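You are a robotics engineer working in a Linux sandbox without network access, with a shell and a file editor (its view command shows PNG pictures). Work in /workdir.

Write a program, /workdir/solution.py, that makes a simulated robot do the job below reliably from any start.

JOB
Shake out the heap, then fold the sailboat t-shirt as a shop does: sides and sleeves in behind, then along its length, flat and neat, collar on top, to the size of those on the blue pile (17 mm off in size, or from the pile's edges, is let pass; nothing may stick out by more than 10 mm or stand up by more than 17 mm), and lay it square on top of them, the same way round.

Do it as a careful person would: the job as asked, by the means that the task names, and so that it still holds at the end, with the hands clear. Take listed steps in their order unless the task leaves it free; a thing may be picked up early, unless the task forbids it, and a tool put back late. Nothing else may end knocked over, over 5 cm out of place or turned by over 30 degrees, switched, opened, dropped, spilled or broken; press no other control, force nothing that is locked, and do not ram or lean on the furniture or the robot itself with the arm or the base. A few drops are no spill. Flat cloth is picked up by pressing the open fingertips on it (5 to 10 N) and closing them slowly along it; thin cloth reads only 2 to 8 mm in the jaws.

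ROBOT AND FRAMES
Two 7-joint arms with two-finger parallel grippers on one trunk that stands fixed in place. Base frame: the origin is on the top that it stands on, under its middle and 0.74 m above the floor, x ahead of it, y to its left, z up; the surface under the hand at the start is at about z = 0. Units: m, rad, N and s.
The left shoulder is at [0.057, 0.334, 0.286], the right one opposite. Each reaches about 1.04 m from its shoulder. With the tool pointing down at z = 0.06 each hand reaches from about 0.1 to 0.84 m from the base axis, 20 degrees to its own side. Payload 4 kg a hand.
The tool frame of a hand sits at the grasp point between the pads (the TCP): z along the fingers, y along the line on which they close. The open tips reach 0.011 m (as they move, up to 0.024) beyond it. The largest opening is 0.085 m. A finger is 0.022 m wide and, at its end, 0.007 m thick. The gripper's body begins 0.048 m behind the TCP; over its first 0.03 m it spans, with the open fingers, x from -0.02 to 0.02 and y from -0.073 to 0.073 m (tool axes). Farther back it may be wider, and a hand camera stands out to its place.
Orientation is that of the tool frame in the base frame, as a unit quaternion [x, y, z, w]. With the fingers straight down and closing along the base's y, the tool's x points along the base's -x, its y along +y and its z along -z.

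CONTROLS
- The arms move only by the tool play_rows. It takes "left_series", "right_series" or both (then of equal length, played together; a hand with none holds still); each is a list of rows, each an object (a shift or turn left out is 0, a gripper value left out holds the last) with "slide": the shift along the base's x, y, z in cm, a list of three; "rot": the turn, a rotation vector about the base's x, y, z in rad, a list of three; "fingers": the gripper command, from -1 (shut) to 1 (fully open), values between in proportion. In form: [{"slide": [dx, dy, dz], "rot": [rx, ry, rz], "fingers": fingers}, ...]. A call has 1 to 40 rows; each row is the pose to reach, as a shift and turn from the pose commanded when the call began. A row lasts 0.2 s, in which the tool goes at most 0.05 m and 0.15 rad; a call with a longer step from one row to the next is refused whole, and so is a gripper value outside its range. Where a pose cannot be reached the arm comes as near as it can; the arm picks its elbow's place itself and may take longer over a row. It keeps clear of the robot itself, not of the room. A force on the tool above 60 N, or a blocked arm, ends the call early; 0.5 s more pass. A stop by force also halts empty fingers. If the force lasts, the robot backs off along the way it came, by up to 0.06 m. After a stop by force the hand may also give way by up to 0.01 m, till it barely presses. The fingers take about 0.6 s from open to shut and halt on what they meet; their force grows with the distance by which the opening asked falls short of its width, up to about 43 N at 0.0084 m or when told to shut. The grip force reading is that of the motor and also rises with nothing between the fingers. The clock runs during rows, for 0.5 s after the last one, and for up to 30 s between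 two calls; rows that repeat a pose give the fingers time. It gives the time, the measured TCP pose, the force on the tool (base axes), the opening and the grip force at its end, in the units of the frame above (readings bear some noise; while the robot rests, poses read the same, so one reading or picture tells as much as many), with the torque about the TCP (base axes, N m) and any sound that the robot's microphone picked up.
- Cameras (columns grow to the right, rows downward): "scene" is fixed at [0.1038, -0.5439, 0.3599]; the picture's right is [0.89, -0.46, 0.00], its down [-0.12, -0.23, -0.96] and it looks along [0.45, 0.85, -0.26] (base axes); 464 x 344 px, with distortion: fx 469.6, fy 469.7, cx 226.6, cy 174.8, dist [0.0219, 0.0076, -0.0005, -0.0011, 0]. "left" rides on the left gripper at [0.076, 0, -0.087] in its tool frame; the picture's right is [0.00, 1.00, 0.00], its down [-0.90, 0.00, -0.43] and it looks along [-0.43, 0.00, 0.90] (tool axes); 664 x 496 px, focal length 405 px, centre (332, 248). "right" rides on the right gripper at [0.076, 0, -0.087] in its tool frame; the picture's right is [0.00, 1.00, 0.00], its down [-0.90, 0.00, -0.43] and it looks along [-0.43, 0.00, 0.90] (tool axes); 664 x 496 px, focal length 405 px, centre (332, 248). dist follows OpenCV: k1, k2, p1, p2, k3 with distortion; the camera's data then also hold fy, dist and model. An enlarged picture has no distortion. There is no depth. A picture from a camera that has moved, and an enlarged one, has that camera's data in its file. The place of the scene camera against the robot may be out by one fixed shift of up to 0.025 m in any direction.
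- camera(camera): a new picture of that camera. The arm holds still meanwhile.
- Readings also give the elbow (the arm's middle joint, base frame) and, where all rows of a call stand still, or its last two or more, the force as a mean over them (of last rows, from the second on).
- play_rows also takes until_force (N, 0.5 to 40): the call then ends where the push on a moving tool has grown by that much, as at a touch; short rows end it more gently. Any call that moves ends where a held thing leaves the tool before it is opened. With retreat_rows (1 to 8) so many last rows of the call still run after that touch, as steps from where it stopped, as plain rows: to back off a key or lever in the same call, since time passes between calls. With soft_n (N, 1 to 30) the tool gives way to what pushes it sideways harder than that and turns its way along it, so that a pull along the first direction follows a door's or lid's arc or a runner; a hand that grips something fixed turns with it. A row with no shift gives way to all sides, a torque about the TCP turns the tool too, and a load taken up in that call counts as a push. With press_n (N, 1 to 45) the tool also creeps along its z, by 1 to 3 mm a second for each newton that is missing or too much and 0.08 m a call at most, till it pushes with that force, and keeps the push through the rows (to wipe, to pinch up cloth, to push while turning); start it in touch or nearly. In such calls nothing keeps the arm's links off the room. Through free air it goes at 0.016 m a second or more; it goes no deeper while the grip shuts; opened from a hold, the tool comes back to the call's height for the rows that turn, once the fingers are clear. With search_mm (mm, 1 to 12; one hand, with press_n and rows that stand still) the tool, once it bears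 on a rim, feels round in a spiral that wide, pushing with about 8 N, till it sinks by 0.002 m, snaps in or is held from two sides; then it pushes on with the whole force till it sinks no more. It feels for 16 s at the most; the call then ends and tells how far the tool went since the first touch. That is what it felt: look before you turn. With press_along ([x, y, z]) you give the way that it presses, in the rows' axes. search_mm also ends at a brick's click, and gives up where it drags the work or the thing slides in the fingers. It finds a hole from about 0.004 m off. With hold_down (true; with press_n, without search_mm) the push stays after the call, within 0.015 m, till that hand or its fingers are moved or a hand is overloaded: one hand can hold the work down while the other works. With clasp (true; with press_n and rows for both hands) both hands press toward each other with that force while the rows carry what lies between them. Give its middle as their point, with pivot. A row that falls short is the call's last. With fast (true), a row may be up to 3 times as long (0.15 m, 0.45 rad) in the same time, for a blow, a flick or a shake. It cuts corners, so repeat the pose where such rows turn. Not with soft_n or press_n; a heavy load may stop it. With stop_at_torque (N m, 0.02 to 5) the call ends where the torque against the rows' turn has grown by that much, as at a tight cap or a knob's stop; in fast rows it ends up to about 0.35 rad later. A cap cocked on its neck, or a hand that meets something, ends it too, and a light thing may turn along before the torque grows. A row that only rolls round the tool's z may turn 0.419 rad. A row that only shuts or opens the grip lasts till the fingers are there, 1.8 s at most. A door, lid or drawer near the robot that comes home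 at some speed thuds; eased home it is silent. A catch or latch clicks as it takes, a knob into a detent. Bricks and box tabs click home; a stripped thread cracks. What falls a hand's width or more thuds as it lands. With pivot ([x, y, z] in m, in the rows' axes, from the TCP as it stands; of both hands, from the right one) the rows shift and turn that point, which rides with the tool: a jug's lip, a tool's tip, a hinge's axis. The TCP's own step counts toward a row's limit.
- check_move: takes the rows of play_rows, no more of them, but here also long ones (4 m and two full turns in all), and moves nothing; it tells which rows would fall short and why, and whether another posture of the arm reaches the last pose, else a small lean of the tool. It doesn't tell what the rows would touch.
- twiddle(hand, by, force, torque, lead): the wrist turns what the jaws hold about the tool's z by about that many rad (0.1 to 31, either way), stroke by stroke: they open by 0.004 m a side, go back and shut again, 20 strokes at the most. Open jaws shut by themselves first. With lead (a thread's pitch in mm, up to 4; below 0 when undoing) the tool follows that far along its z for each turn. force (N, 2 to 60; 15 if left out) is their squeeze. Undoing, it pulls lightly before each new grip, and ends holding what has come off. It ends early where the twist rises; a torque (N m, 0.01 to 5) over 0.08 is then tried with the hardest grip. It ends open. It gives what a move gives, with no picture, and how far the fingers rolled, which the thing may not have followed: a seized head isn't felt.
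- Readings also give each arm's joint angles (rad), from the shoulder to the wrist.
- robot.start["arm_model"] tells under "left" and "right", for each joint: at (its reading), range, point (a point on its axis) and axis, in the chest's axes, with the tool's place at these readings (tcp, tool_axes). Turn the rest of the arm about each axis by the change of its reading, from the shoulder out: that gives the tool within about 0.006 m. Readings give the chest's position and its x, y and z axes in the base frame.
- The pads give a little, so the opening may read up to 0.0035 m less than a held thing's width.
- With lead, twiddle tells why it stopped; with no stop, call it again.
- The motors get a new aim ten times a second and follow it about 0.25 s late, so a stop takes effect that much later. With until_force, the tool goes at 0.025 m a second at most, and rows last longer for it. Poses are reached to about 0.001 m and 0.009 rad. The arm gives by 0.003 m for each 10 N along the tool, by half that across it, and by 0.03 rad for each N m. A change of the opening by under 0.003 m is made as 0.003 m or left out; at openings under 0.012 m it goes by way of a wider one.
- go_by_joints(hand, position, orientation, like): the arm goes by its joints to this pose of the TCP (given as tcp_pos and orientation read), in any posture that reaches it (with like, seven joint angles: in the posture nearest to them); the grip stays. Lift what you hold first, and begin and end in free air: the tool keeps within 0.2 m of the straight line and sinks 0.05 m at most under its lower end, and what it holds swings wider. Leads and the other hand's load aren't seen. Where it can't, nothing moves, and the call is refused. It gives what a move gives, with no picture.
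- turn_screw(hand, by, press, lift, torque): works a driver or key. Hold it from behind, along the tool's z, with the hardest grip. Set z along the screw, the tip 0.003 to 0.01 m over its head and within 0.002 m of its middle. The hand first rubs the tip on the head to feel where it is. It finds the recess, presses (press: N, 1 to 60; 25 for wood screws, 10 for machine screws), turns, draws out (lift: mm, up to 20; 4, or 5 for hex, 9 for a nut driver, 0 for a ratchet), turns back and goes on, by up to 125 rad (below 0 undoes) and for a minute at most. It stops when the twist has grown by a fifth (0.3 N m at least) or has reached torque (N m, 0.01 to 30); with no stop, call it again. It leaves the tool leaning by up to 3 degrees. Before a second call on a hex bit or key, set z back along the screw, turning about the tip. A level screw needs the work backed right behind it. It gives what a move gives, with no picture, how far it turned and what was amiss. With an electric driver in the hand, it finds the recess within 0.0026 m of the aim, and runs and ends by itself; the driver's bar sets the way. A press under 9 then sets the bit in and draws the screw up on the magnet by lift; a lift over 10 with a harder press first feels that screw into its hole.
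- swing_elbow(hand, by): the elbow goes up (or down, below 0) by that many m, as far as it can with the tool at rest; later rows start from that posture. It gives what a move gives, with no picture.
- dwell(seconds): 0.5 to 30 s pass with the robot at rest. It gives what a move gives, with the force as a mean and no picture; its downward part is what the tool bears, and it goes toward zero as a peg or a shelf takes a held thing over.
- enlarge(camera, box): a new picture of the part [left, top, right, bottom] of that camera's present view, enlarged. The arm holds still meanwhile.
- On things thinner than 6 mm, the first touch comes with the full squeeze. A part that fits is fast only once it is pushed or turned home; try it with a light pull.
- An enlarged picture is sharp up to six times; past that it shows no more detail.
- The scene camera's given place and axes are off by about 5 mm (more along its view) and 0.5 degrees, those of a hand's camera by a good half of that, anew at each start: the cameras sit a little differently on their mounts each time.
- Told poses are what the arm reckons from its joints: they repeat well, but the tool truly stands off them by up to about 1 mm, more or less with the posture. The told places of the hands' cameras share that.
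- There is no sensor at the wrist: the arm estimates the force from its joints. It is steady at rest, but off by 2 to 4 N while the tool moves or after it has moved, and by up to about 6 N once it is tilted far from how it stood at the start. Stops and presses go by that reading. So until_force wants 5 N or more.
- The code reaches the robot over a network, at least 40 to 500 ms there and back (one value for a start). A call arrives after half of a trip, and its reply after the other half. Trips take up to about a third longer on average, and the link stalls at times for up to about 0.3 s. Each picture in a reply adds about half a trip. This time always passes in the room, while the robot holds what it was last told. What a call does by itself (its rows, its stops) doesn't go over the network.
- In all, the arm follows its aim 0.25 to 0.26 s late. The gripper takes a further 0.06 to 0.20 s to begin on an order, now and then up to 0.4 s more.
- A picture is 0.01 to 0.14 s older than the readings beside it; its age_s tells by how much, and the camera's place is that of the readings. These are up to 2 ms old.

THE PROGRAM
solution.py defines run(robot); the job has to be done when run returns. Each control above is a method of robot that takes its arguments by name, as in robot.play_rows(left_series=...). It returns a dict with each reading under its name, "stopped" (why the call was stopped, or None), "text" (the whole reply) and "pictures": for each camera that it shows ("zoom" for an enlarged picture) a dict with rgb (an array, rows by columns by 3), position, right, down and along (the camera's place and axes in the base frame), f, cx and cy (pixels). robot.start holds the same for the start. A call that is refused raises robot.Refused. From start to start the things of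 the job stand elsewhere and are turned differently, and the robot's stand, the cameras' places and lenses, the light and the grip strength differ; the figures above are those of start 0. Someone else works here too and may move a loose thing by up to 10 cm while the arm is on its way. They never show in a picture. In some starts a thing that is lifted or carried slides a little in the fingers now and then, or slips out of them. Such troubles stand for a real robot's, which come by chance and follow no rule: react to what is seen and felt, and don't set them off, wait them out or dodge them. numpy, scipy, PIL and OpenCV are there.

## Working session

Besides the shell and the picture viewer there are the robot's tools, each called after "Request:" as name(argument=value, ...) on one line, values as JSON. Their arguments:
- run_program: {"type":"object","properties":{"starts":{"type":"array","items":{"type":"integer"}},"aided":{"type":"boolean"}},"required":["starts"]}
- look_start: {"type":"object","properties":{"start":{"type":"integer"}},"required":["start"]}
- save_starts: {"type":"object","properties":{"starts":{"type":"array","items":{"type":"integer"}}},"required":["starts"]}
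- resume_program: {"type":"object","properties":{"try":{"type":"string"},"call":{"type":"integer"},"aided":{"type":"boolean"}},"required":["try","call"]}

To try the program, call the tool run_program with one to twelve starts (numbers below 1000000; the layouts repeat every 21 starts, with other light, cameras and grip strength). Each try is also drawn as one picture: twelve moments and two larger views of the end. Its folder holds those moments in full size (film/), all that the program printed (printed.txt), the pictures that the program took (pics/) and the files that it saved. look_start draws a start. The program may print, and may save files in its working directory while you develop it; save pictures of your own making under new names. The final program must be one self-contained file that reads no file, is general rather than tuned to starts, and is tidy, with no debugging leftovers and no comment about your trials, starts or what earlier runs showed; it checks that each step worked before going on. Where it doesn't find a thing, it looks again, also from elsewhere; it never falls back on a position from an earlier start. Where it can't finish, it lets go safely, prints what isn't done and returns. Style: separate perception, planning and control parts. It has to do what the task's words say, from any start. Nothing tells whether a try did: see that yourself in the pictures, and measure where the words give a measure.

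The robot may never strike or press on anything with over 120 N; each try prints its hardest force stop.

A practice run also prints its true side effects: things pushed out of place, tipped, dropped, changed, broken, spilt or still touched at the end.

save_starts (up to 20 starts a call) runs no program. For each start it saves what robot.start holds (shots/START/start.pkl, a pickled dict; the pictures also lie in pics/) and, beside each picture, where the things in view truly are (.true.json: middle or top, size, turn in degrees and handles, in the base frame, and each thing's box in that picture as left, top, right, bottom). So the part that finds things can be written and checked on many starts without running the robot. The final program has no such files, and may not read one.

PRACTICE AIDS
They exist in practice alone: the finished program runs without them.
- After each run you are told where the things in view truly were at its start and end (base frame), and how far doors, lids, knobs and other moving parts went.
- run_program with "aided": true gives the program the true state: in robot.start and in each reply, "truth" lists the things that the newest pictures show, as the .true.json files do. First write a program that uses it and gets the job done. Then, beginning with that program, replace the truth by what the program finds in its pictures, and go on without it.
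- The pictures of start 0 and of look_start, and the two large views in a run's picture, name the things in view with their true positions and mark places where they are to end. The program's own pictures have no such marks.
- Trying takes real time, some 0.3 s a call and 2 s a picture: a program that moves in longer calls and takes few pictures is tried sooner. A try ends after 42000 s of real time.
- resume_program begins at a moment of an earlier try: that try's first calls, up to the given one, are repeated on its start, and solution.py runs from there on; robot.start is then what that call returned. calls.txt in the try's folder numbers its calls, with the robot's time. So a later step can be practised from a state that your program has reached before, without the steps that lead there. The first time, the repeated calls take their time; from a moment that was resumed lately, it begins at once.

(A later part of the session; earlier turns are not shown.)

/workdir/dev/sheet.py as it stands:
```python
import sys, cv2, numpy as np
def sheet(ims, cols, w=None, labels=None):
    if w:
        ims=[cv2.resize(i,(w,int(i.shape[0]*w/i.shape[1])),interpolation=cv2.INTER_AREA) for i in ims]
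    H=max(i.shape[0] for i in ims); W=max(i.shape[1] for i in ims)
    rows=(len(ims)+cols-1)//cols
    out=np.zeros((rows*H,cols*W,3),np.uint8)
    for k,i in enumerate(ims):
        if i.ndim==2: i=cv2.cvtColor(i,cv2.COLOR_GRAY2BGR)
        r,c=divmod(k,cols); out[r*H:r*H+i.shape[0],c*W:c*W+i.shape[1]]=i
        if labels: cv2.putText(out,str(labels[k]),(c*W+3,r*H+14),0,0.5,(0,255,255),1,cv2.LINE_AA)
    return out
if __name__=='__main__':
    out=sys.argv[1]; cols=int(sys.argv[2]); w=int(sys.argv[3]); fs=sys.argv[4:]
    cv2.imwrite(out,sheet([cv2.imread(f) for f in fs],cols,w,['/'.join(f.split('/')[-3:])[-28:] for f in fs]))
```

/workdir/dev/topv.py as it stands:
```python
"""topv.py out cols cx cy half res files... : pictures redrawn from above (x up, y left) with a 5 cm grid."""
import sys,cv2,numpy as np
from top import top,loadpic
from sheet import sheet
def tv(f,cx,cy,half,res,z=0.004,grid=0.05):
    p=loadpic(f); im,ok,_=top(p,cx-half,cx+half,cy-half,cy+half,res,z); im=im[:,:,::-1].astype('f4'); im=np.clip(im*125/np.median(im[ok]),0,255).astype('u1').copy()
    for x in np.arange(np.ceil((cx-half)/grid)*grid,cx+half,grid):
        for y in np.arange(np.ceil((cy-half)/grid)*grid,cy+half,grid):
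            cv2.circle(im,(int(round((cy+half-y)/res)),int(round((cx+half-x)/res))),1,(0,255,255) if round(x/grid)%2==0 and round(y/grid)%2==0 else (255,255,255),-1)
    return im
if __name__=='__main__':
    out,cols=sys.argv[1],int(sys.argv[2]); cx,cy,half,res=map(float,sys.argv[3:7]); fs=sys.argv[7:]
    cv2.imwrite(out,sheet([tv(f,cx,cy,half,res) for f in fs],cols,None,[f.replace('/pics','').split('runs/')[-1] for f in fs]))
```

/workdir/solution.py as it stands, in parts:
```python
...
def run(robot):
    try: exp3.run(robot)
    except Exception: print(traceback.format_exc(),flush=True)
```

Request:
run_program(starts=[92,113,134,155,176,197,36,57,78,99,120,141], aided=true)

```text
start 92: the program ran to its end; ended at 160 s after 66 calls; force stops 0; side effects: none; picture: runs/010_start92/film.png
truly, at the start (base frame, m): sailboat t-shirt middle [0.635, -0.042, 0.032], its own corners (two of the hem, then the upper outer ends) [[0.71, -0.067, 0.001], [0.64, -0.047, 0.001], [0.626, 0.069, 0.001], [0.657, -0.133, 0.001]], the middle of its top edge [0.566, 0.011, 0.005], 21% lying open; folded t-shirt middle [0.487, 0.206, 0.031], turned -179.0 degrees; folded t-shirt middle [0.491, 0.196, 0.01], turned 178.0 degrees
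truly, at the end (base frame, m): sailboat t-shirt middle [0.485, 0.256, 0.06], its own corners (two of the hem, then the upper outer ends) [[0.352, 0.247, 0.01], [0.36, 0.27, 0.023], [0.479, 0.228, 0.062], [0.562, 0.244, 0.042]], the middle of its top edge [0.593, 0.248, 0.056], 21% lying open; folded t-shirt middle [0.487, 0.207, 0.031], turned -179.0 degrees; folded t-shirt middle [0.491, 0.197, 0.01], turned 178.0 degrees

start 113: the program ran to its end; ended at 147 s after 66 calls; force stops 0; side effects: none; picture: runs/010_start113/film.png
truly, at the start (base frame, m): sailboat t-shirt middle [0.635, -0.042, 0.032], its own corners (two of the hem, then the upper outer ends) [[0.71, -0.067, 0.001], [0.64, -0.047, 0.001], [0.626, 0.069, 0.001], [0.657, -0.133, 0.001]], the middle of its top edge [0.566, 0.011, 0.005], 21% lying open; folded t-shirt middle [0.487, 0.206, 0.031], turned -179.0 degrees; folded t-shirt middle [0.491, 0.196, 0.01], turned 178.0 degrees
truly, at the end (base frame, m): sailboat t-shirt middle [0.513, 0.25, 0.051], its own corners (two of the hem, then the upper outer ends) [[0.625, 0.379, 0.002], [0.598, 0.304, 0.051], [0.571, 0.206, 0.049], [0.605, 0.192, 0.001]], the middle of its top edge [0.445, 0.157, 0.054], 31% lying open; folded t-shirt middle [0.487, 0.206, 0.031], turned -179.0 degrees; folded t-shirt middle [0.491, 0.196, 0.01], turned 178.0 degrees

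start 134: the program ran to its end; ended at 154 s after 59 calls; force stops 0; side effects: boat tee is still touched; picture: runs/010_start134/film.png
truly, at the start (base frame, m): sailboat t-shirt middle [0.635, -0.042, 0.032], its own corners (two of the hem, then the upper outer ends) [[0.71, -0.067, 0.001], [0.64, -0.047, 0.001], [0.626, 0.069, 0.001], [0.657, -0.133, 0.001]], the middle of its top edge [0.566, 0.011, 0.005], 21% lying open; folded t-shirt middle [0.487, 0.206, 0.031], turned -179.0 degrees; folded t-shirt middle [0.491, 0.196, 0.01], turned 178.0 degrees
truly, at the end (base frame, m): sailboat t-shirt middle [0.544, -0.101, 0.046], its own corners (two of the hem, then the upper outer ends) [[0.663, -0.061, 0.17], [0.635, -0.039, 0.002], [0.541, -0.095, 0.02], [0.516, -0.135, 0.028]], the middle of its top edge [0.63, -0.128, 0.002], 23% lying open; folded t-shirt middle [0.487, 0.206, 0.031], turned -179.0 degrees; folded t-shirt middle [0.491, 0.196, 0.01], turned 178.0 degrees

start 155: the program ran to its end; ended at 84 s after 33 calls; force stops 0; side effects: none; picture: runs/010_start155/film.png
truly, at the start (base frame, m): sailboat t-shirt middle [0.635, -0.042, 0.032], its own corners (two of the hem, then the upper outer ends) [[0.71, -0.067, 0.001], [0.64, -0.047, 0.001], [0.626, 0.069, 0.001], [0.657, -0.133, 0.001]], the middle of its top edge [0.566, 0.011, 0.005], 21% lying open; folded t-shirt middle [0.487, 0.206, 0.031], turned -179.0 degrees; folded t-shirt middle [0.491, 0.196, 0.01], turned 178.0 degrees
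truly, at the end (base frame, m): sailboat t-shirt middle [0.435, -0.172, 0.007], its own corners (two of the hem, then the upper outer ends) [[0.212, -0.29, 0.003], [0.219, -0.102, 0.026], [0.532, -0.157, 0.018], [0.517, -0.299, 0.001]], the middle of its top edge [0.632, -0.124, 0.002], 62% lying open; folded t-shirt middle [0.491, 0.196, 0.01], turned 178.0 degrees; folded t-shirt middle [0.487, 0.206, 0.031], turned -179.0 degrees

start 176: the program ran to its end; ended at 68 s after 25 calls; force stops 0; side effects: none; picture: runs/010_start176/film.png
truly, at the start (base frame, m): sailboat t-shirt middle [0.635, -0.042, 0.032], its own corners (two of the hem, then the upper outer ends) [[0.71, -0.067, 0.001], [0.64, -0.047, 0.001], [0.626, 0.069, 0.001], [0.657, -0.133, 0.001]], the middle of its top edge [0.566, 0.011, 0.005], 21% lying open; folded t-shirt middle [0.487, 0.206, 0.031], turned -179.0 degrees; folded t-shirt middle [0.491, 0.196, 0.01], turned 178.0 degrees
truly, at the end (base frame, m): sailboat t-shirt middle [0.42, -0.125, 0.005], its own corners (two of the hem, then the upper outer ends) [[0.193, -0.276, 0.011], [0.229, 0.008, 0.01], [0.494, 0.017, 0.006], [0.495, -0.275, 0.002]], the middle of its top edge [0.618, -0.122, 0.004], 92% lying open; folded t-shirt middle [0.487, 0.206, 0.031], turned -179.0 degrees; folded t-shirt middle [0.491, 0.196, 0.01], turned 178.0 degrees

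start 197: the program ran to its end; ended at 165 s after 66 calls; force stops 0; side effects: none; picture: runs/010_start197/film.png
truly, at the start (base frame, m): sailboat t-shirt middle [0.635, -0.042, 0.032], its own corners (two of the hem, then the upper outer ends) [[0.71, -0.067, 0.001], [0.64, -0.047, 0.001], [0.626, 0.069, 0.001], [0.657, -0.133, 0.001]], the middle of its top edge [0.566, 0.011, 0.005], 21% lying open; folded t-shirt middle [0.487, 0.206, 0.031], turned -179.0 degrees; folded t-shirt middle [0.491, 0.196, 0.01], turned 178.0 degrees
truly, at the end (base frame, m): sailboat t-shirt middle [0.509, 0.227, 0.037], its own corners (two of the hem, then the upper outer ends) [[0.614, 0.027, 0.002], [0.485, 0.008, 0.012], [0.447, 0.338, 0.041], [0.632, 0.362, 0.001]], the middle of its top edge [0.439, 0.394, 0.016], 48% lying open; folded t-shirt middle [0.487, 0.206, 0.031], turned -179.0 degrees; folded t-shirt middle [0.491, 0.196, 0.01], turned 178.0 degrees

start 36: the program ran to its end; ended at 160 s after 66 calls; force stops 0; side effects: none; picture: runs/010_start36/film.png
truly, at the start (base frame, m): sailboat t-shirt middle [0.644, -0.038, 0.032], its own corners (two of the hem, then the upper outer ends) [[0.723, -0.032, 0.001], [0.651, -0.042, 0.001], [0.592, 0.059, 0.001], [0.701, -0.114, 0.001]], the middle of its top edge [0.56, -0.018, 0.005], 20% lying open; folded t-shirt middle [0.441, 0.162, 0.031], turned -169.0 degrees; folded t-shirt middle [0.453, 0.151, 0.01], turned -172.0 degrees
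truly, at the end (base frame, m): sailboat t-shirt middle [0.283, 0.261, 0.029], its own corners (two of the hem, then the upper outer ends) [[0.25, 0.222, 0.001], [0.276, 0.28, 0.002], [0.325, 0.295, 0.068], [0.357, 0.276, 0.001]], the middle of its top edge [0.255, 0.355, 0.037], 18% lying open; folded t-shirt middle [0.441, 0.162, 0.031], turned -169.0 degrees; folded t-shirt middle [0.453, 0.151, 0.01], turned -172.0 degrees

start 57: the program ran to its end; ended at 146 s after 66 calls; force stops 0; side effects: none; picture: runs/010_start57/film.png
truly, at the start (base frame, m): sailboat t-shirt middle [0.644, -0.038, 0.032], its own corners (two of the hem, then the upper outer ends) [[0.723, -0.032, 0.001], [0.651, -0.042, 0.001], [0.592, 0.059, 0.001], [0.701, -0.114, 0.001]], the middle of its top edge [0.56, -0.018, 0.005], 20% lying open; folded t-shirt middle [0.441, 0.162, 0.031], turned -169.0 degrees; folded t-shirt middle [0.453, 0.151, 0.01], turned -172.0 degrees
truly, at the end (base frame, m): sailboat t-shirt middle [0.402, 0.182, 0.048], its own corners (two of the hem, then the upper outer ends) [[0.393, 0.193, 0.051], [0.346, 0.193, 0.046], [0.352, 0.085, 0.014], [0.402, 0.106, 0.043]], the middle of its top edge [0.472, 0.076, 0.05], 34% lying open; folded t-shirt middle [0.441, 0.162, 0.031], turned -169.0 degrees

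start 78: the program ran to its end; ended at 160 s after 66 calls; force stops 0; side effects: none; picture: runs/010_start78/film.png
truly, at the start (base frame, m): sailboat t-shirt middle [0.644, -0.038, 0.032], its own corners (two of the hem, then the upper outer ends) [[0.723, -0.032, 0.001], [0.651, -0.042, 0.001], [0.592, 0.059, 0.001], [0.701, -0.114, 0.001]], the middle of its top edge [0.56, -0.018, 0.005], 20% lying open; folded t-shirt middle [0.441, 0.162, 0.031], turned -169.0 degrees; folded t-shirt middle [0.453, 0.151, 0.01], turned -172.0 degrees
truly, at the end (base frame, m): sailboat t-shirt middle [0.29, 0.274, 0.033], its own corners (two of the hem, then the upper outer ends) [[0.256, 0.169, 0.002], [0.219, 0.267, 0.005], [0.324, 0.341, 0.043], [0.338, 0.214, 0.001]], the middle of its top edge [0.284, 0.362, 0.024], 18% lying open; folded t-shirt middle [0.441, 0.162, 0.031], turned -169.0 degrees; folded t-shirt middle [0.453, 0.151, 0.01], turned -172.0 degrees

start 99: the program ran to its end; ended at 118 s after 48 calls; force stops 0; side effects: boat tee is still touched; picture: runs/010_start99/film.png
truly, at the start (base frame, m): sailboat t-shirt middle [0.644, -0.038, 0.032], its own corners (two of the hem, then the upper outer ends) [[0.723, -0.032, 0.001], [0.651, -0.042, 0.001], [0.592, 0.059, 0.001], [0.701, -0.114, 0.001]], the middle of its top edge [0.56, -0.018, 0.005], 20% lying open; folded t-shirt middle [0.441, 0.162, 0.031], turned -169.0 degrees; folded t-shirt middle [0.453, 0.151, 0.01], turned -172.0 degrees
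truly, at the end (base frame, m): sailboat t-shirt middle [0.434, -0.128, 0.011], its own corners (two of the hem, then the upper outer ends) [[0.222, -0.159, 0.013], [0.226, -0.09, 0.031], [0.544, -0.127, 0.009], [0.526, -0.127, 0.029]], the middle of its top edge [0.629, -0.14, 0.002], 40% lying open; folded t-shirt middle [0.441, 0.162, 0.031], turned -169.0 degrees; folded t-shirt middle [0.453, 0.151, 0.01], turned -172.0 degrees

start 120: the program ran to its end; ended at 137 s after 50 calls; force stops 0; side effects: boat tee is still touched; picture: runs/010_start120/film.png
truly, at the start (base frame, m): sailboat t-shirt middle [0.644, -0.038, 0.032], its own corners (two of the hem, then the upper outer ends) [[0.723, -0.032, 0.001], [0.651, -0.042, 0.001], [0.592, 0.059, 0.001], [0.701, -0.114, 0.001]], the middle of its top edge [0.56, -0.018, 0.005], 20% lying open; folded t-shirt middle [0.441, 0.162, 0.031], turned -169.0 degrees; folded t-shirt middle [0.453, 0.151, 0.01], turned -172.0 degrees
truly, at the end (base frame, m): sailboat t-shirt middle [0.272, -0.113, 0.018], its own corners (two of the hem, then the upper outer ends) [[0.221, -0.112, 0.008], [0.19, -0.083, 0.007], [0.27, -0.093, 0.017], [0.224, -0.128, 0.008]], the middle of its top edge [0.209, -0.061, 0.056], 22% lying open; folded t-shirt middle [0.438, 0.166, 0.031], turned -169.0 degrees; folded t-shirt middle [0.45, 0.155, 0.01], turned -171.0 degrees

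start 141: the program ran to its end; ended at 155 s after 59 calls; force stops 0; side effects: boat tee is still touched; picture: runs/010_start141/film.png
truly, at the start (base frame, m): sailboat t-shirt middle [0.644, -0.038, 0.032], its own corners (two of the hem, then the upper outer ends) [[0.723, -0.032, 0.001], [0.651, -0.042, 0.001], [0.592, 0.059, 0.001], [0.701, -0.114, 0.001]], the middle of its top edge [0.56, -0.018, 0.005], 20% lying open; folded t-shirt middle [0.441, 0.162, 0.031], turned -169.0 degrees; folded t-shirt middle [0.453, 0.151, 0.01], turned -172.0 degrees
truly, at the end (base frame, m): sailboat t-shirt middle [0.271, -0.138, 0.033], its own corners (two of the hem, then the upper outer ends) [[0.206, -0.186, 0.022], [0.203, -0.12, 0.011], [0.264, -0.139, 0.028], [0.252, -0.162, 0.104]], the middle of its top edge [0.178, -0.169, 0.021], 21% lying open; folded t-shirt middle [0.441, 0.162, 0.031], turned -169.0 degrees; folded t-shirt middle [0.453, 0.151, 0.01], turned -172.0 degrees; spirit burner middle [0.123, -0.136, -0.287], turned 0.0 degrees
```

```bash
cd /workdir/runs && for d in 010_*; do echo "== $d $(grep -E '^variant' $d/log.txt | cut -d' ' -f2) $(grep -E 'jaws' $d/log.txt | tr -d ' \n' | sed 's/jaws//g')"; grep -E '^(SIDE|LENGTH|CARRY|sol.Fail|.*Error)' $d/log.txt | tr -d "'" | tr '\n' ';' | cut -c1-330; echo; done; ls 010_start92/pics | grep png | tr '\n' ' '
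```

```text
== 010_start113 2 [0.0048,0.0059][0.0029,0.0029][0.0073,0.0077][0.0033,0.0029][0.002,0.0033][0.0068,0.0064]
SIDE -1 {c: y, l: 0.0, r: 0.8, a: 35};SIDE 1 {c: y, l: 0.5, r: 0.9, a: 15};LENGTH {o: 2, c: x, l: 0.15, r: 0.5};CARRY x [1. 0.] 1;

== 010_start120 6 [0.0047,0.0075][0.0068,0.0031][0.0031,0.0052][0.0023,0.0023][0.0065,0.0029]
SIDE -1 {c: x, l: 0.3, r: 0.9, a: 15};SIDE 1 {c: x, l: 0.3, r: 0.7, a: 45};LENGTH {o: 2, c: y, l: 0.4, r: 0.5};sol.Failure: a move ended short by 0.032 m (out of reach);

== 010_start134 1 [0.0065,0.0075][0.0025,0.0032][0.0032,0.0027][0.0025,0.0025][0.0088,0.0035][0.0075,0.004]
SIDE -1 {c: x, l: 0.5, r: 0.8, a: 35};SIDE 1 {c: x, l: 0.3, r: 0.9, a: 15};LENGTH {o: 1, c: y, l: 0.4, r: 0.6};CARRY x [0. 1.] -1;sol.Failure: a move ended short by 0.395 m (stopped in row 11 (left hand): the held thing left the tool; the commanded pose is now the measured one);

== 010_start141 0 [0.0049,0.0081][0.0067,0.0064][0.0029,0.0061][0.0067,0.0067][0.0067,0.0055][0.0075,0.0081]
SIDE -1 {c: x, l: 0.0, r: 0.8, a: 35};SIDE 1 {c: y, l: 0.5, r: 0.6, a: 55};LENGTH {o: 2, c: y, l: 0.4, r: 0.5};CARRY x [0. 1.] 1;sol.Failure: a move ended short by 0.534 m (stopped in row 5 (left hand): the held thing left the tool; the commanded pose is now the measured one);

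== 010_start155 3 [0.0064,0.0071][0.0023,0.0032][0.0023,0.0069]
SIDE -1 {c: y, l: 0.8, r: 0.8, a: 35};sol.Failure: a move ended short by 0.551 m (out of reach);

== 010_start176 7 [0.0047,0.0066][0.0027,0.0031]
SIDE -1 {c: y, l: 0.5, r: 0.9, a: 15};sol.Failure: a move ended short by 0.050 m (out of reach);

== 010_start197 10 [0.0065,0.0065][0.0056,0.0053][0.0053,0.0067][0.0053,0.0][0.0,0.0][0.0032,0.0029]
SIDE -1 {c: y, l: 0.5, r: 0.7, a: 45};SIDE 1 {c: y, l: 0.8, r: 0.8, a: 35};LENGTH {o: 2, c: y, l: 0.1, r: 0.8};CARRY y [1. 0.] 1;

== 010_start36 5 [0.0069,0.0071][0.0023,0.0023][0.0032,0.0023][0.0032,0.0][0.0,0.0][0.0021,0.0]
SIDE -1 {c: y, l: 0.5, r: 0.6, a: 55};SIDE 1 {c: y, l: 0.5, r: 0.7, a: 45};LENGTH {o: 2, c: x, l: 0.15, r: 0.3};CARRY x [0. 1.] 1;

== 010_start57 11 [0.0044,0.0068][0.0024,0.0029][0.0033,0.0035][0.0024,0.0029][0.0084,0.004][0.0048,0.0084]
SIDE -1 {c: x, l: 0.3, r: 0.7, a: 45};SIDE 1 {c: x, l: 0.5, r: 0.6, a: 55};LENGTH {o: 2, c: x, l: 0.15, r: 0.3};CARRY y [-1.  0.] 1;

== 010_start78 4 [0.0049,0.0088][0.0021,0.0024][0.0066,0.0032][0.0,0.0][0.0049,0.0][0.0018,0.0]
SIDE -1 {c: x, l: 0.5, r: 0.6, a: 55};SIDE 1 {c: x, l: 0.3, r: 0.7, a: 45, sw: 1};LENGTH {o: 2, c: y, l: 0.1, r: 0.8};CARRY x [0. 1.] 1;

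== 010_start92 8 [0.0043,0.0077][0.0037,0.0031][0.0,0.0019][0.0025,0.0019][0.0,0.0031][0.0015,0.0081]
SIDE -1 {c: x, l: 0.5, r: 0.8, a: 35, sw: 1};SIDE 1 {c: x, l: 0.5, r: 0.8, a: 35};LENGTH {o: 2, c: x, l: 0.15, r: 0.5};CARRY y [0. 1.] 1;

== 010_start99 9 [0.0072,0.008][0.008,0.0024][0.0024,0.0056][0.0068,0.002][0.0084,0.0084]
SIDE -1 {c: x, l: 0.3, r: 0.7, a: 45, sw: 1};SIDE 1 {c: y, l: 0.0, r: 0.8, a: 35};LENGTH {o: 1, c: x, l: 0.6, r: 0.6};sol.Failure: a move ended short by 0.210 m (stopped in row 3 (right hand): the held thing left the tool; the commanded pose is now the measured one);

000_left.png 000_right.png 000_scene.png 002_left.png 003_right.png 006_left.png 007_right.png 020_zoom.png 032_zoom.png 039_scene.png 041_scene.png 044_zoom.png 051_scene.png 053_scene.png 056_zoom.png 063_scene.png 065_scene.png 068_zoom.png 069_scene.png 075_scene.png 077_scene.png 080_zoom.png 081_scene.png 
```

```bash
cd /workdir/dev && cat > rows.py <<'E'
"""rows.py out cx cy half res first last runs... : one row of top-down zooms per run."""
import sys,glob,cv2,numpy as np
from topv import tv,sheet
out=sys.argv[1]; cx,cy,half,res=map(float,sys.argv[2:6]); a,b=map(int,sys.argv[6:8]); ims=[];labels=[]
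for r in sys.argv[8:]:
    fs=sorted(glob.glob(f'../runs/{r}/pics/*zoom.png'))[a:b]
    ims+=[tv(f,cx,cy,half,res) for f in fs]+[np.zeros((8,8,3),'u1')]*(b-a-len(fs)); labels+=[r+' '+f[-12:-9] for f in fs]+['']*(b-a-len(fs))
cv2.imwrite(out,sheet(ims,(b-a)*(2 if b-a<4 else 1),None,labels))
E
python rows.py ../view/a.png 0.44 -0.135 0.27 0.0014 0 5 010_start141 010_start134 010_start113 010_start78 010_start36; python rows.py ../view/b.png 0.44 -0.135 0.27 0.0014 0 5 010_start120 010_start92 010_start99 010_start197 010_start57
```

```text
(no output)
```

View /workdir/view/a.png

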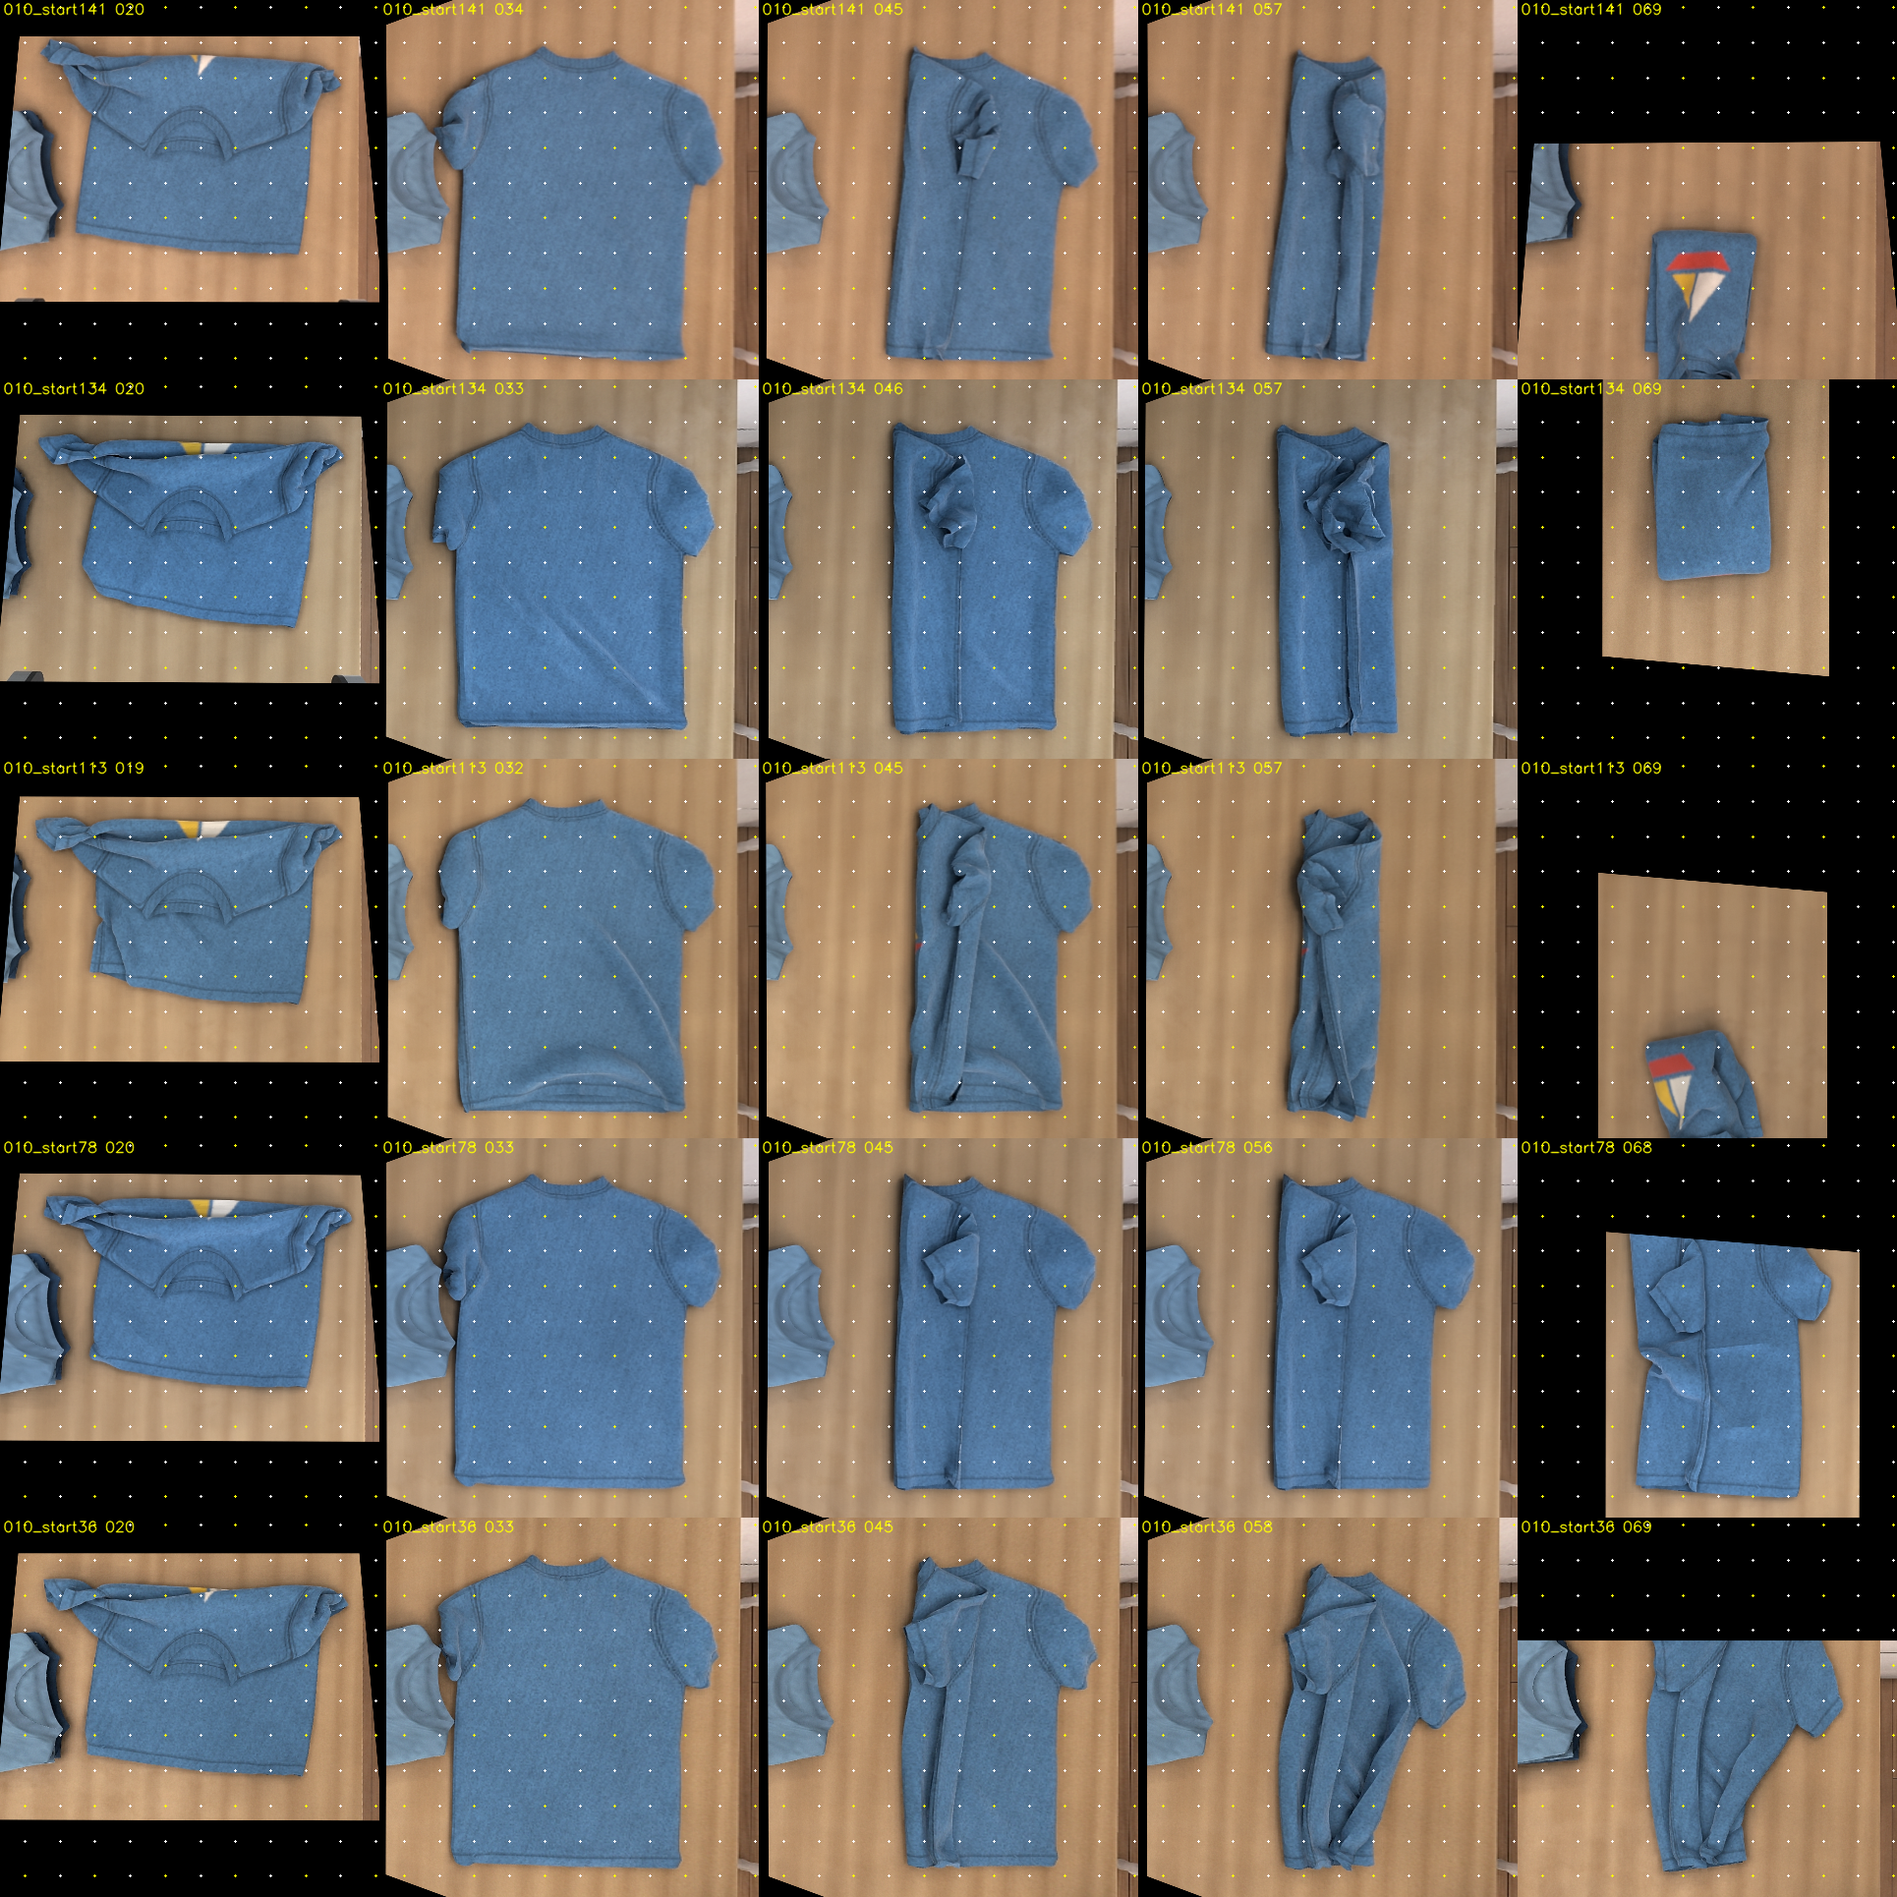

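View /workdir/view/b.png

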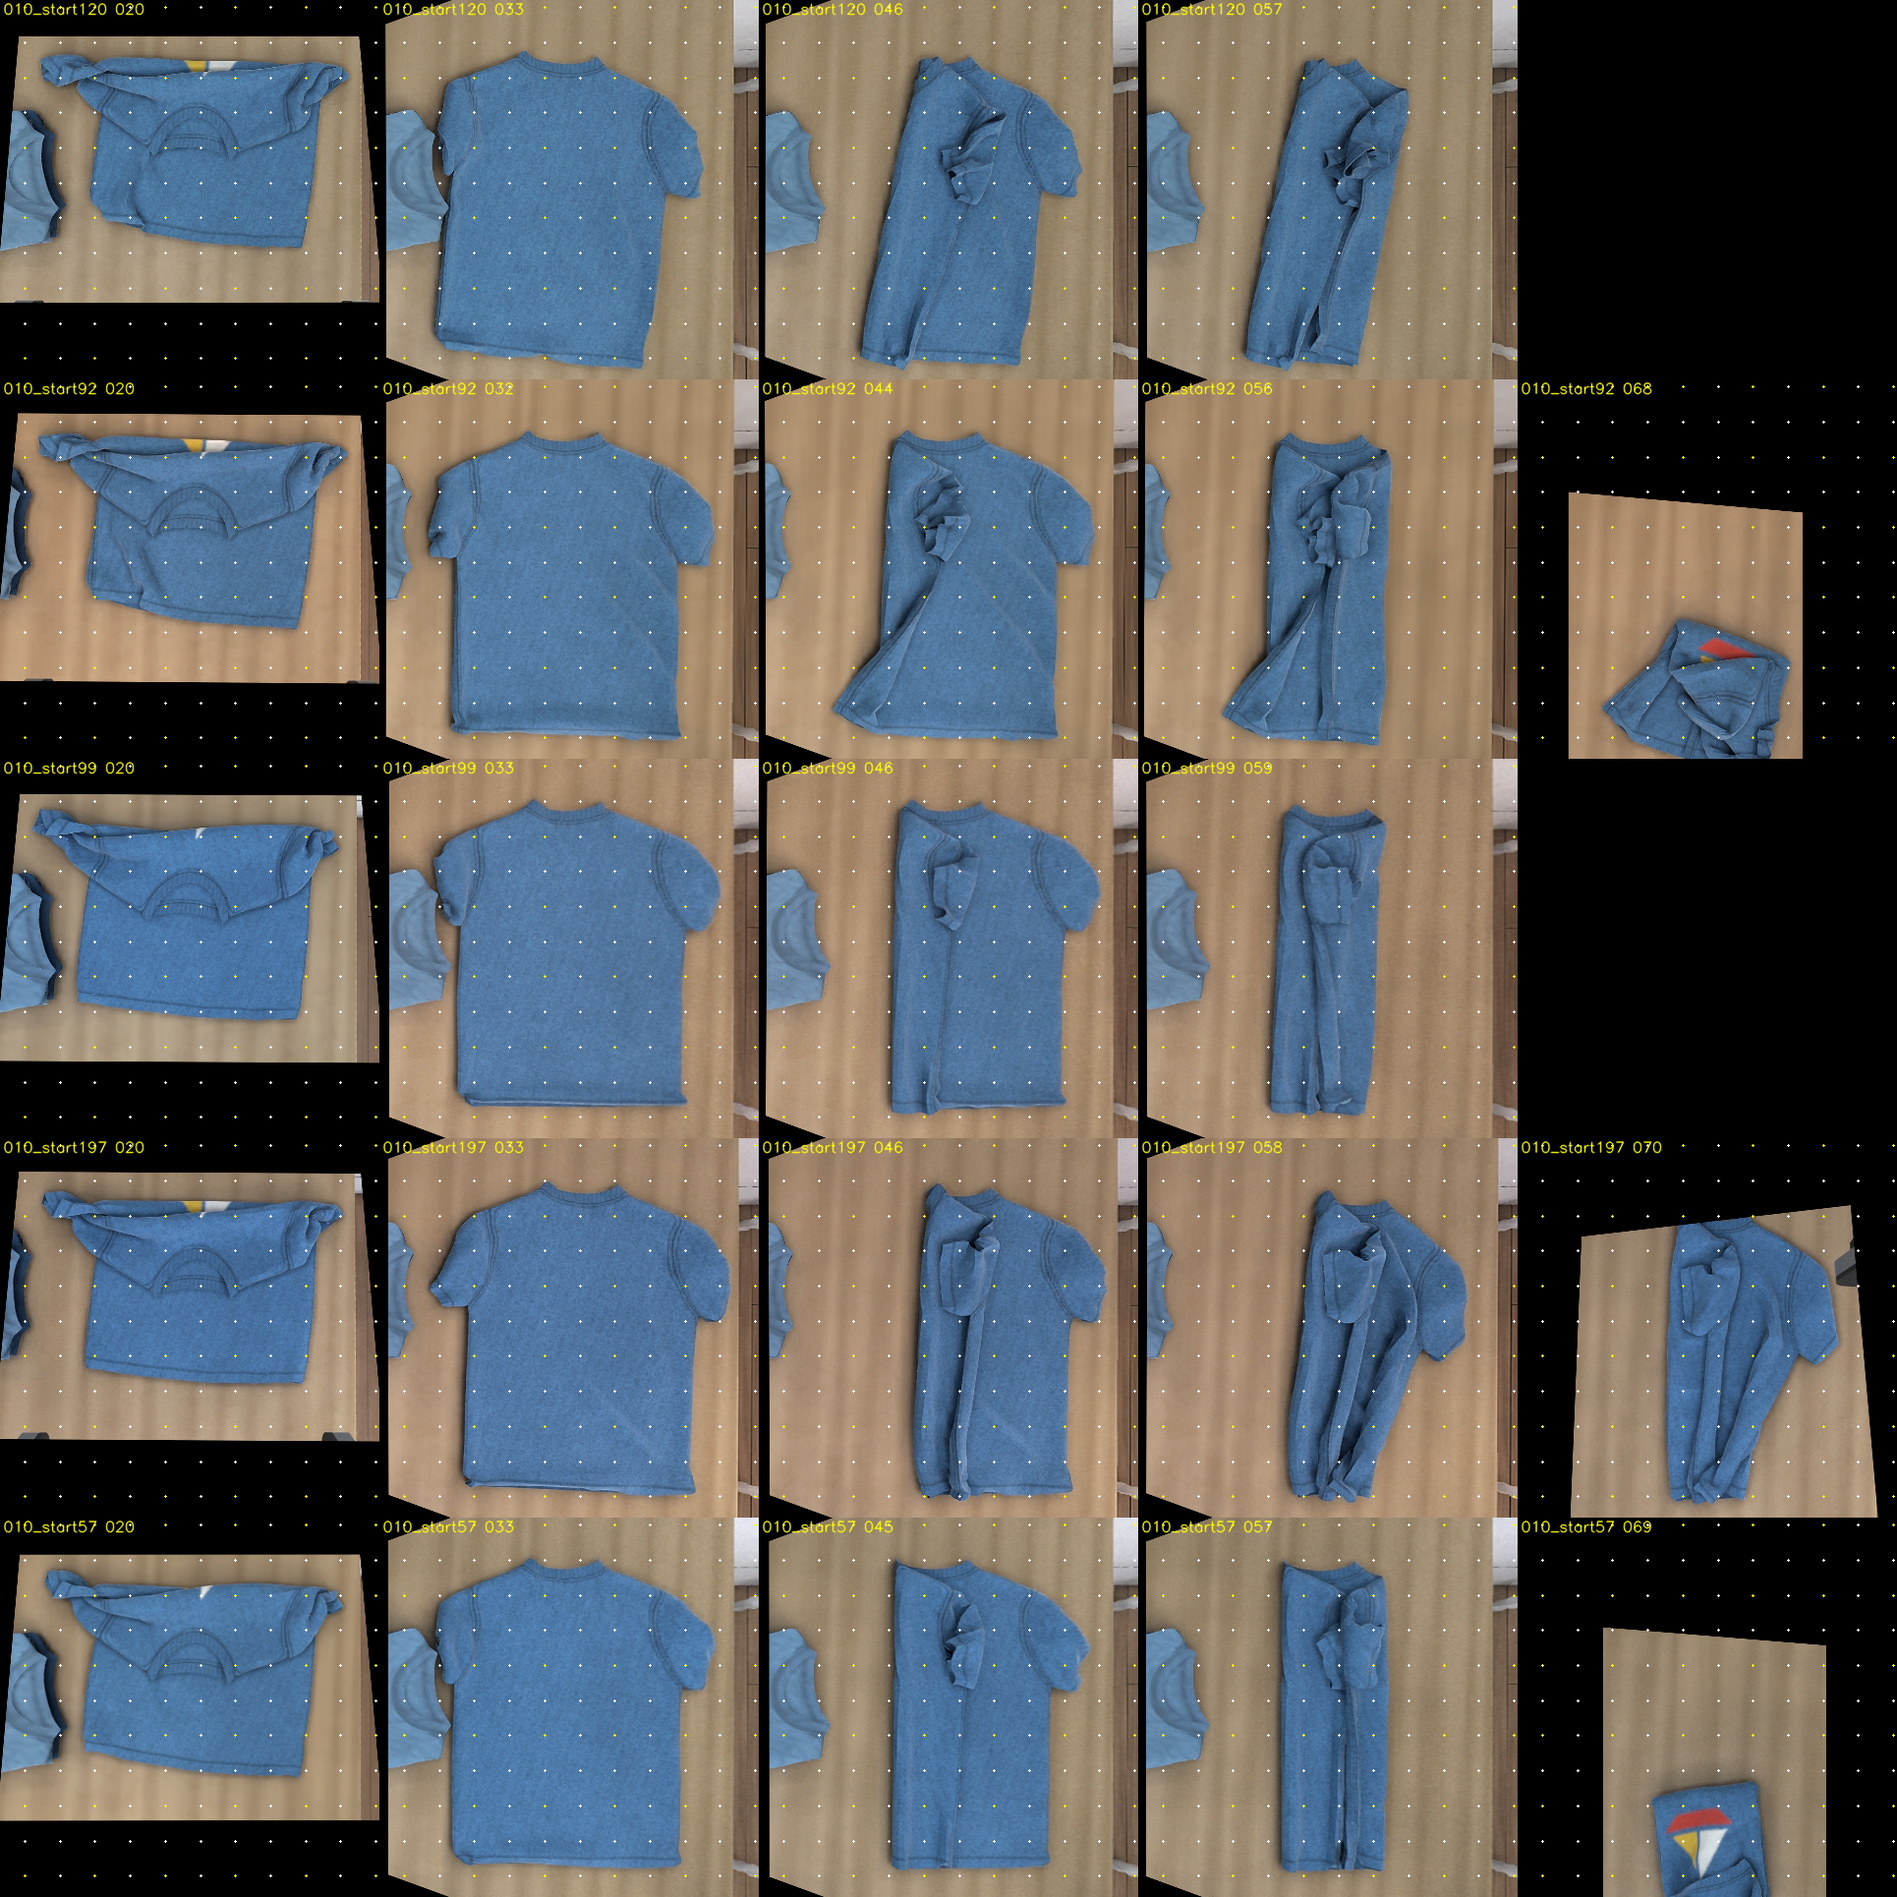

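```bash
cd /workdir/runs && for s in 134 57 141 78 99; do echo == $s; grep -E '^(STATE (flat|side|packet|hang|final)|STRIP|PACKET|BODY)' 010_start$s/log.txt | python3 -c "
import sys,re
for l in sys.stdin:
    if l.startswith('STATE'): print(l.split()[1],re.search(r\"'centre': \[[^\]]*\]\",l).group(0)[9:],re.search(r\"top_z': [\d.]*\",l).group(0),end='; ')
    else: print(l.split()[0],re.findall(r'(?:width|length).: np.float64\((\d\.\d{1,3})',l),end='; ')
"; echo; done; cd ../dev; python sheet.py ../view/a.png 4 464 $(ls ../runs/010_start134/pics/0[3-9]*scene.png) $(ls ../runs/010_start57/pics/0[6-9]*scene.png); for s in 155 176 120; do grep -B2 Traceback ../runs/010_start$s/log.txt | head -2 | cut -c1-520; done
```

```text
== 134
flat  [0.434, -0.132, 0.005] top_z': 0.026; BODY ['0.321', '0.433']; side  [0.436, -0.16, 0.007] top_z': 0.038; side  [0.434, -0.143, 0.009] top_z': 0.049; STRIP ['0.166', '0.442']; packet  [0.526, -0.145, 0.015] top_z': 0.045; PACKET ['0.166', '0.228']; 
== 57
flat  [0.438, -0.131, 0.005] top_z': 0.034; BODY ['0.322', '0.435']; side  [0.438, -0.159, 0.007] top_z': 0.04; side  [0.436, -0.144, 0.01] top_z': 0.049; STRIP ['0.154', '0.440']; packet  [0.23, -0.143, 0.018] top_z': 0.07; PACKET ['0.152', '0.199']; hanging  [0.341, 0.166, 0.125] top_z': 0.26; final  [0.402, 0.182, 0.048] top_z': 0.101; 
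== 141
flat  [0.431, -0.143, 0.005] top_z': 0.035; BODY ['0.319', '0.436']; side  [0.429, -0.172, 0.006] top_z': 0.037; side  [0.43, -0.142, 0.011] top_z': 0.047; STRIP ['0.150', '0.435']; packet  [0.273, -0.131, 0.018] top_z': 0.059; PACKET ['0.150', '0.250']; 
== 78
flat  [0.437, -0.128, 0.005] top_z': 0.034; BODY ['0.323', '0.444']; side  [0.437, -0.155, 0.006] top_z': 0.032; side  [0.437, -0.155, 0.006] top_z': 0.028; STRIP ['0.285', '0.453']; packet  [0.425, -0.141, 0.008] top_z': 0.041; PACKET ['0.284', '0.362']; hanging  [0.28, 0.312, 0.099] top_z': 0.255; final  [0.29, 0.274, 0.033] top_z': 0.082; 
== 99
flat  [0.438, -0.137, 0.004] top_z': 0.027; BODY ['0.317', '0.434']; side  [0.437, -0.167, 0.006] top_z': 0.034; side  [0.434, -0.128, 0.01] top_z': 0.044; STRIP ['0.150', '0.438']; 
#32 play_rows n=5 {} real=137 t=82.6 l:[0.223, -0.147, 0.087] w=0.0244 g=0.0 F=[1.9, 0.9, -0.3] q=[1.2, 1.3, -0.4, 0.6, 0.4, 2.0, 0.2] e=[0.22, -0.04, 0.42] r:[0.54, -0.19, 0.086] w=0.0255 g=0.0 F=[2.8, -0.8, -1.5] q=[-0.0, 0.8, 0.2, 1.7, -1.1, 1.1, -0.6] e=[0.38, -0.35, 0.56]
#33 play_rows n=16 {'fast': True} real=5 t=84.0 l:[0.223, -0.147, 0.092] w=0.0851 g=0.1 F=[1.0, 1.0, -0.5] q=[1.2, 1.3, -0.4, 0.6, 0.4, 2.0, 0.2] e=[0.22, -0.04, 0.42] r:[0.539, -0.19, 0.096] w=0.0849 g=0.0 F=[3.3, -1.2, -1.0] q=[-0.0, 0.8, 0.2, 1.7, -1.1, 1.1, -0.6] e=[0.37, -0.35, 0.57] !! left hand out of reach, approached as far as the arm can: row 1 (row 1: the arm would meet the other arm; short by 0.008 m and 0.0 rad)
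PLAN side 0.48 0.024 {'left': (array([ 0.218,  0.005,  0.004, -1.59 ,  0.   ,  0.   ]), np.float64(0.6413313824444293)), 'right': (array([ 0.5  ,  0.043,  0.004, -1.59 ,  0.   ,  0.   ]), np.float64(0.4999100262071197))}
#25 play_rows n=9 {'fast': True} real=11 t=68.3 l:[0.221, 0.042, 0.112] w=0.0406 g=0.1 F=[0.1, 2.8, -0.1] q=[0.5, 0.5, -0.7, 2.2, 0.4, 0.7, 0.1] e=[0.23, 0.25, 0.66] r:[0.5, 0.043, 0.104] w=0.0402 g=0.1 F=[-0.9, -0.5, 0.9] q=[1.1, 0.9, 0.8, 1.3, -0.6, 1.2, -1.9] e=[0.22, -0.04, 0.54] !! left hand out of reach, approached as far as the arm can: row 8 (row 8: the arm would meet the other arm; short by 0.038 m and 0.052 rad)
#49 camera n=0 {'camera': 'scene'} real=6 t=None
#50 play_rows n=14 {} real=258 t=136.7 l:[0.193, -0.02, 0.072] w=0.0021 g=38.4 F=[1.2, -1.8, 0.7] q=[0.9, 0.5, -0.2, 2.3, -0.5, 0.1, -1.6] e=[0.18, 0.18, 0.66] r:[0.167, -0.153, 0.069] w=0.0029 g=34.7 F=[-1.3, -1.1, -0.6] q=[1.0, 1.3, -1.5, 2.5, 1.1, 1.8, -1.8] e=[0.28, 0.01, 0.4] !! right hand out of reach, approached as far as the arm can: row 11 (row 11: the arm would meet the other arm; short by 0.005 m and 0.052 rad)
```

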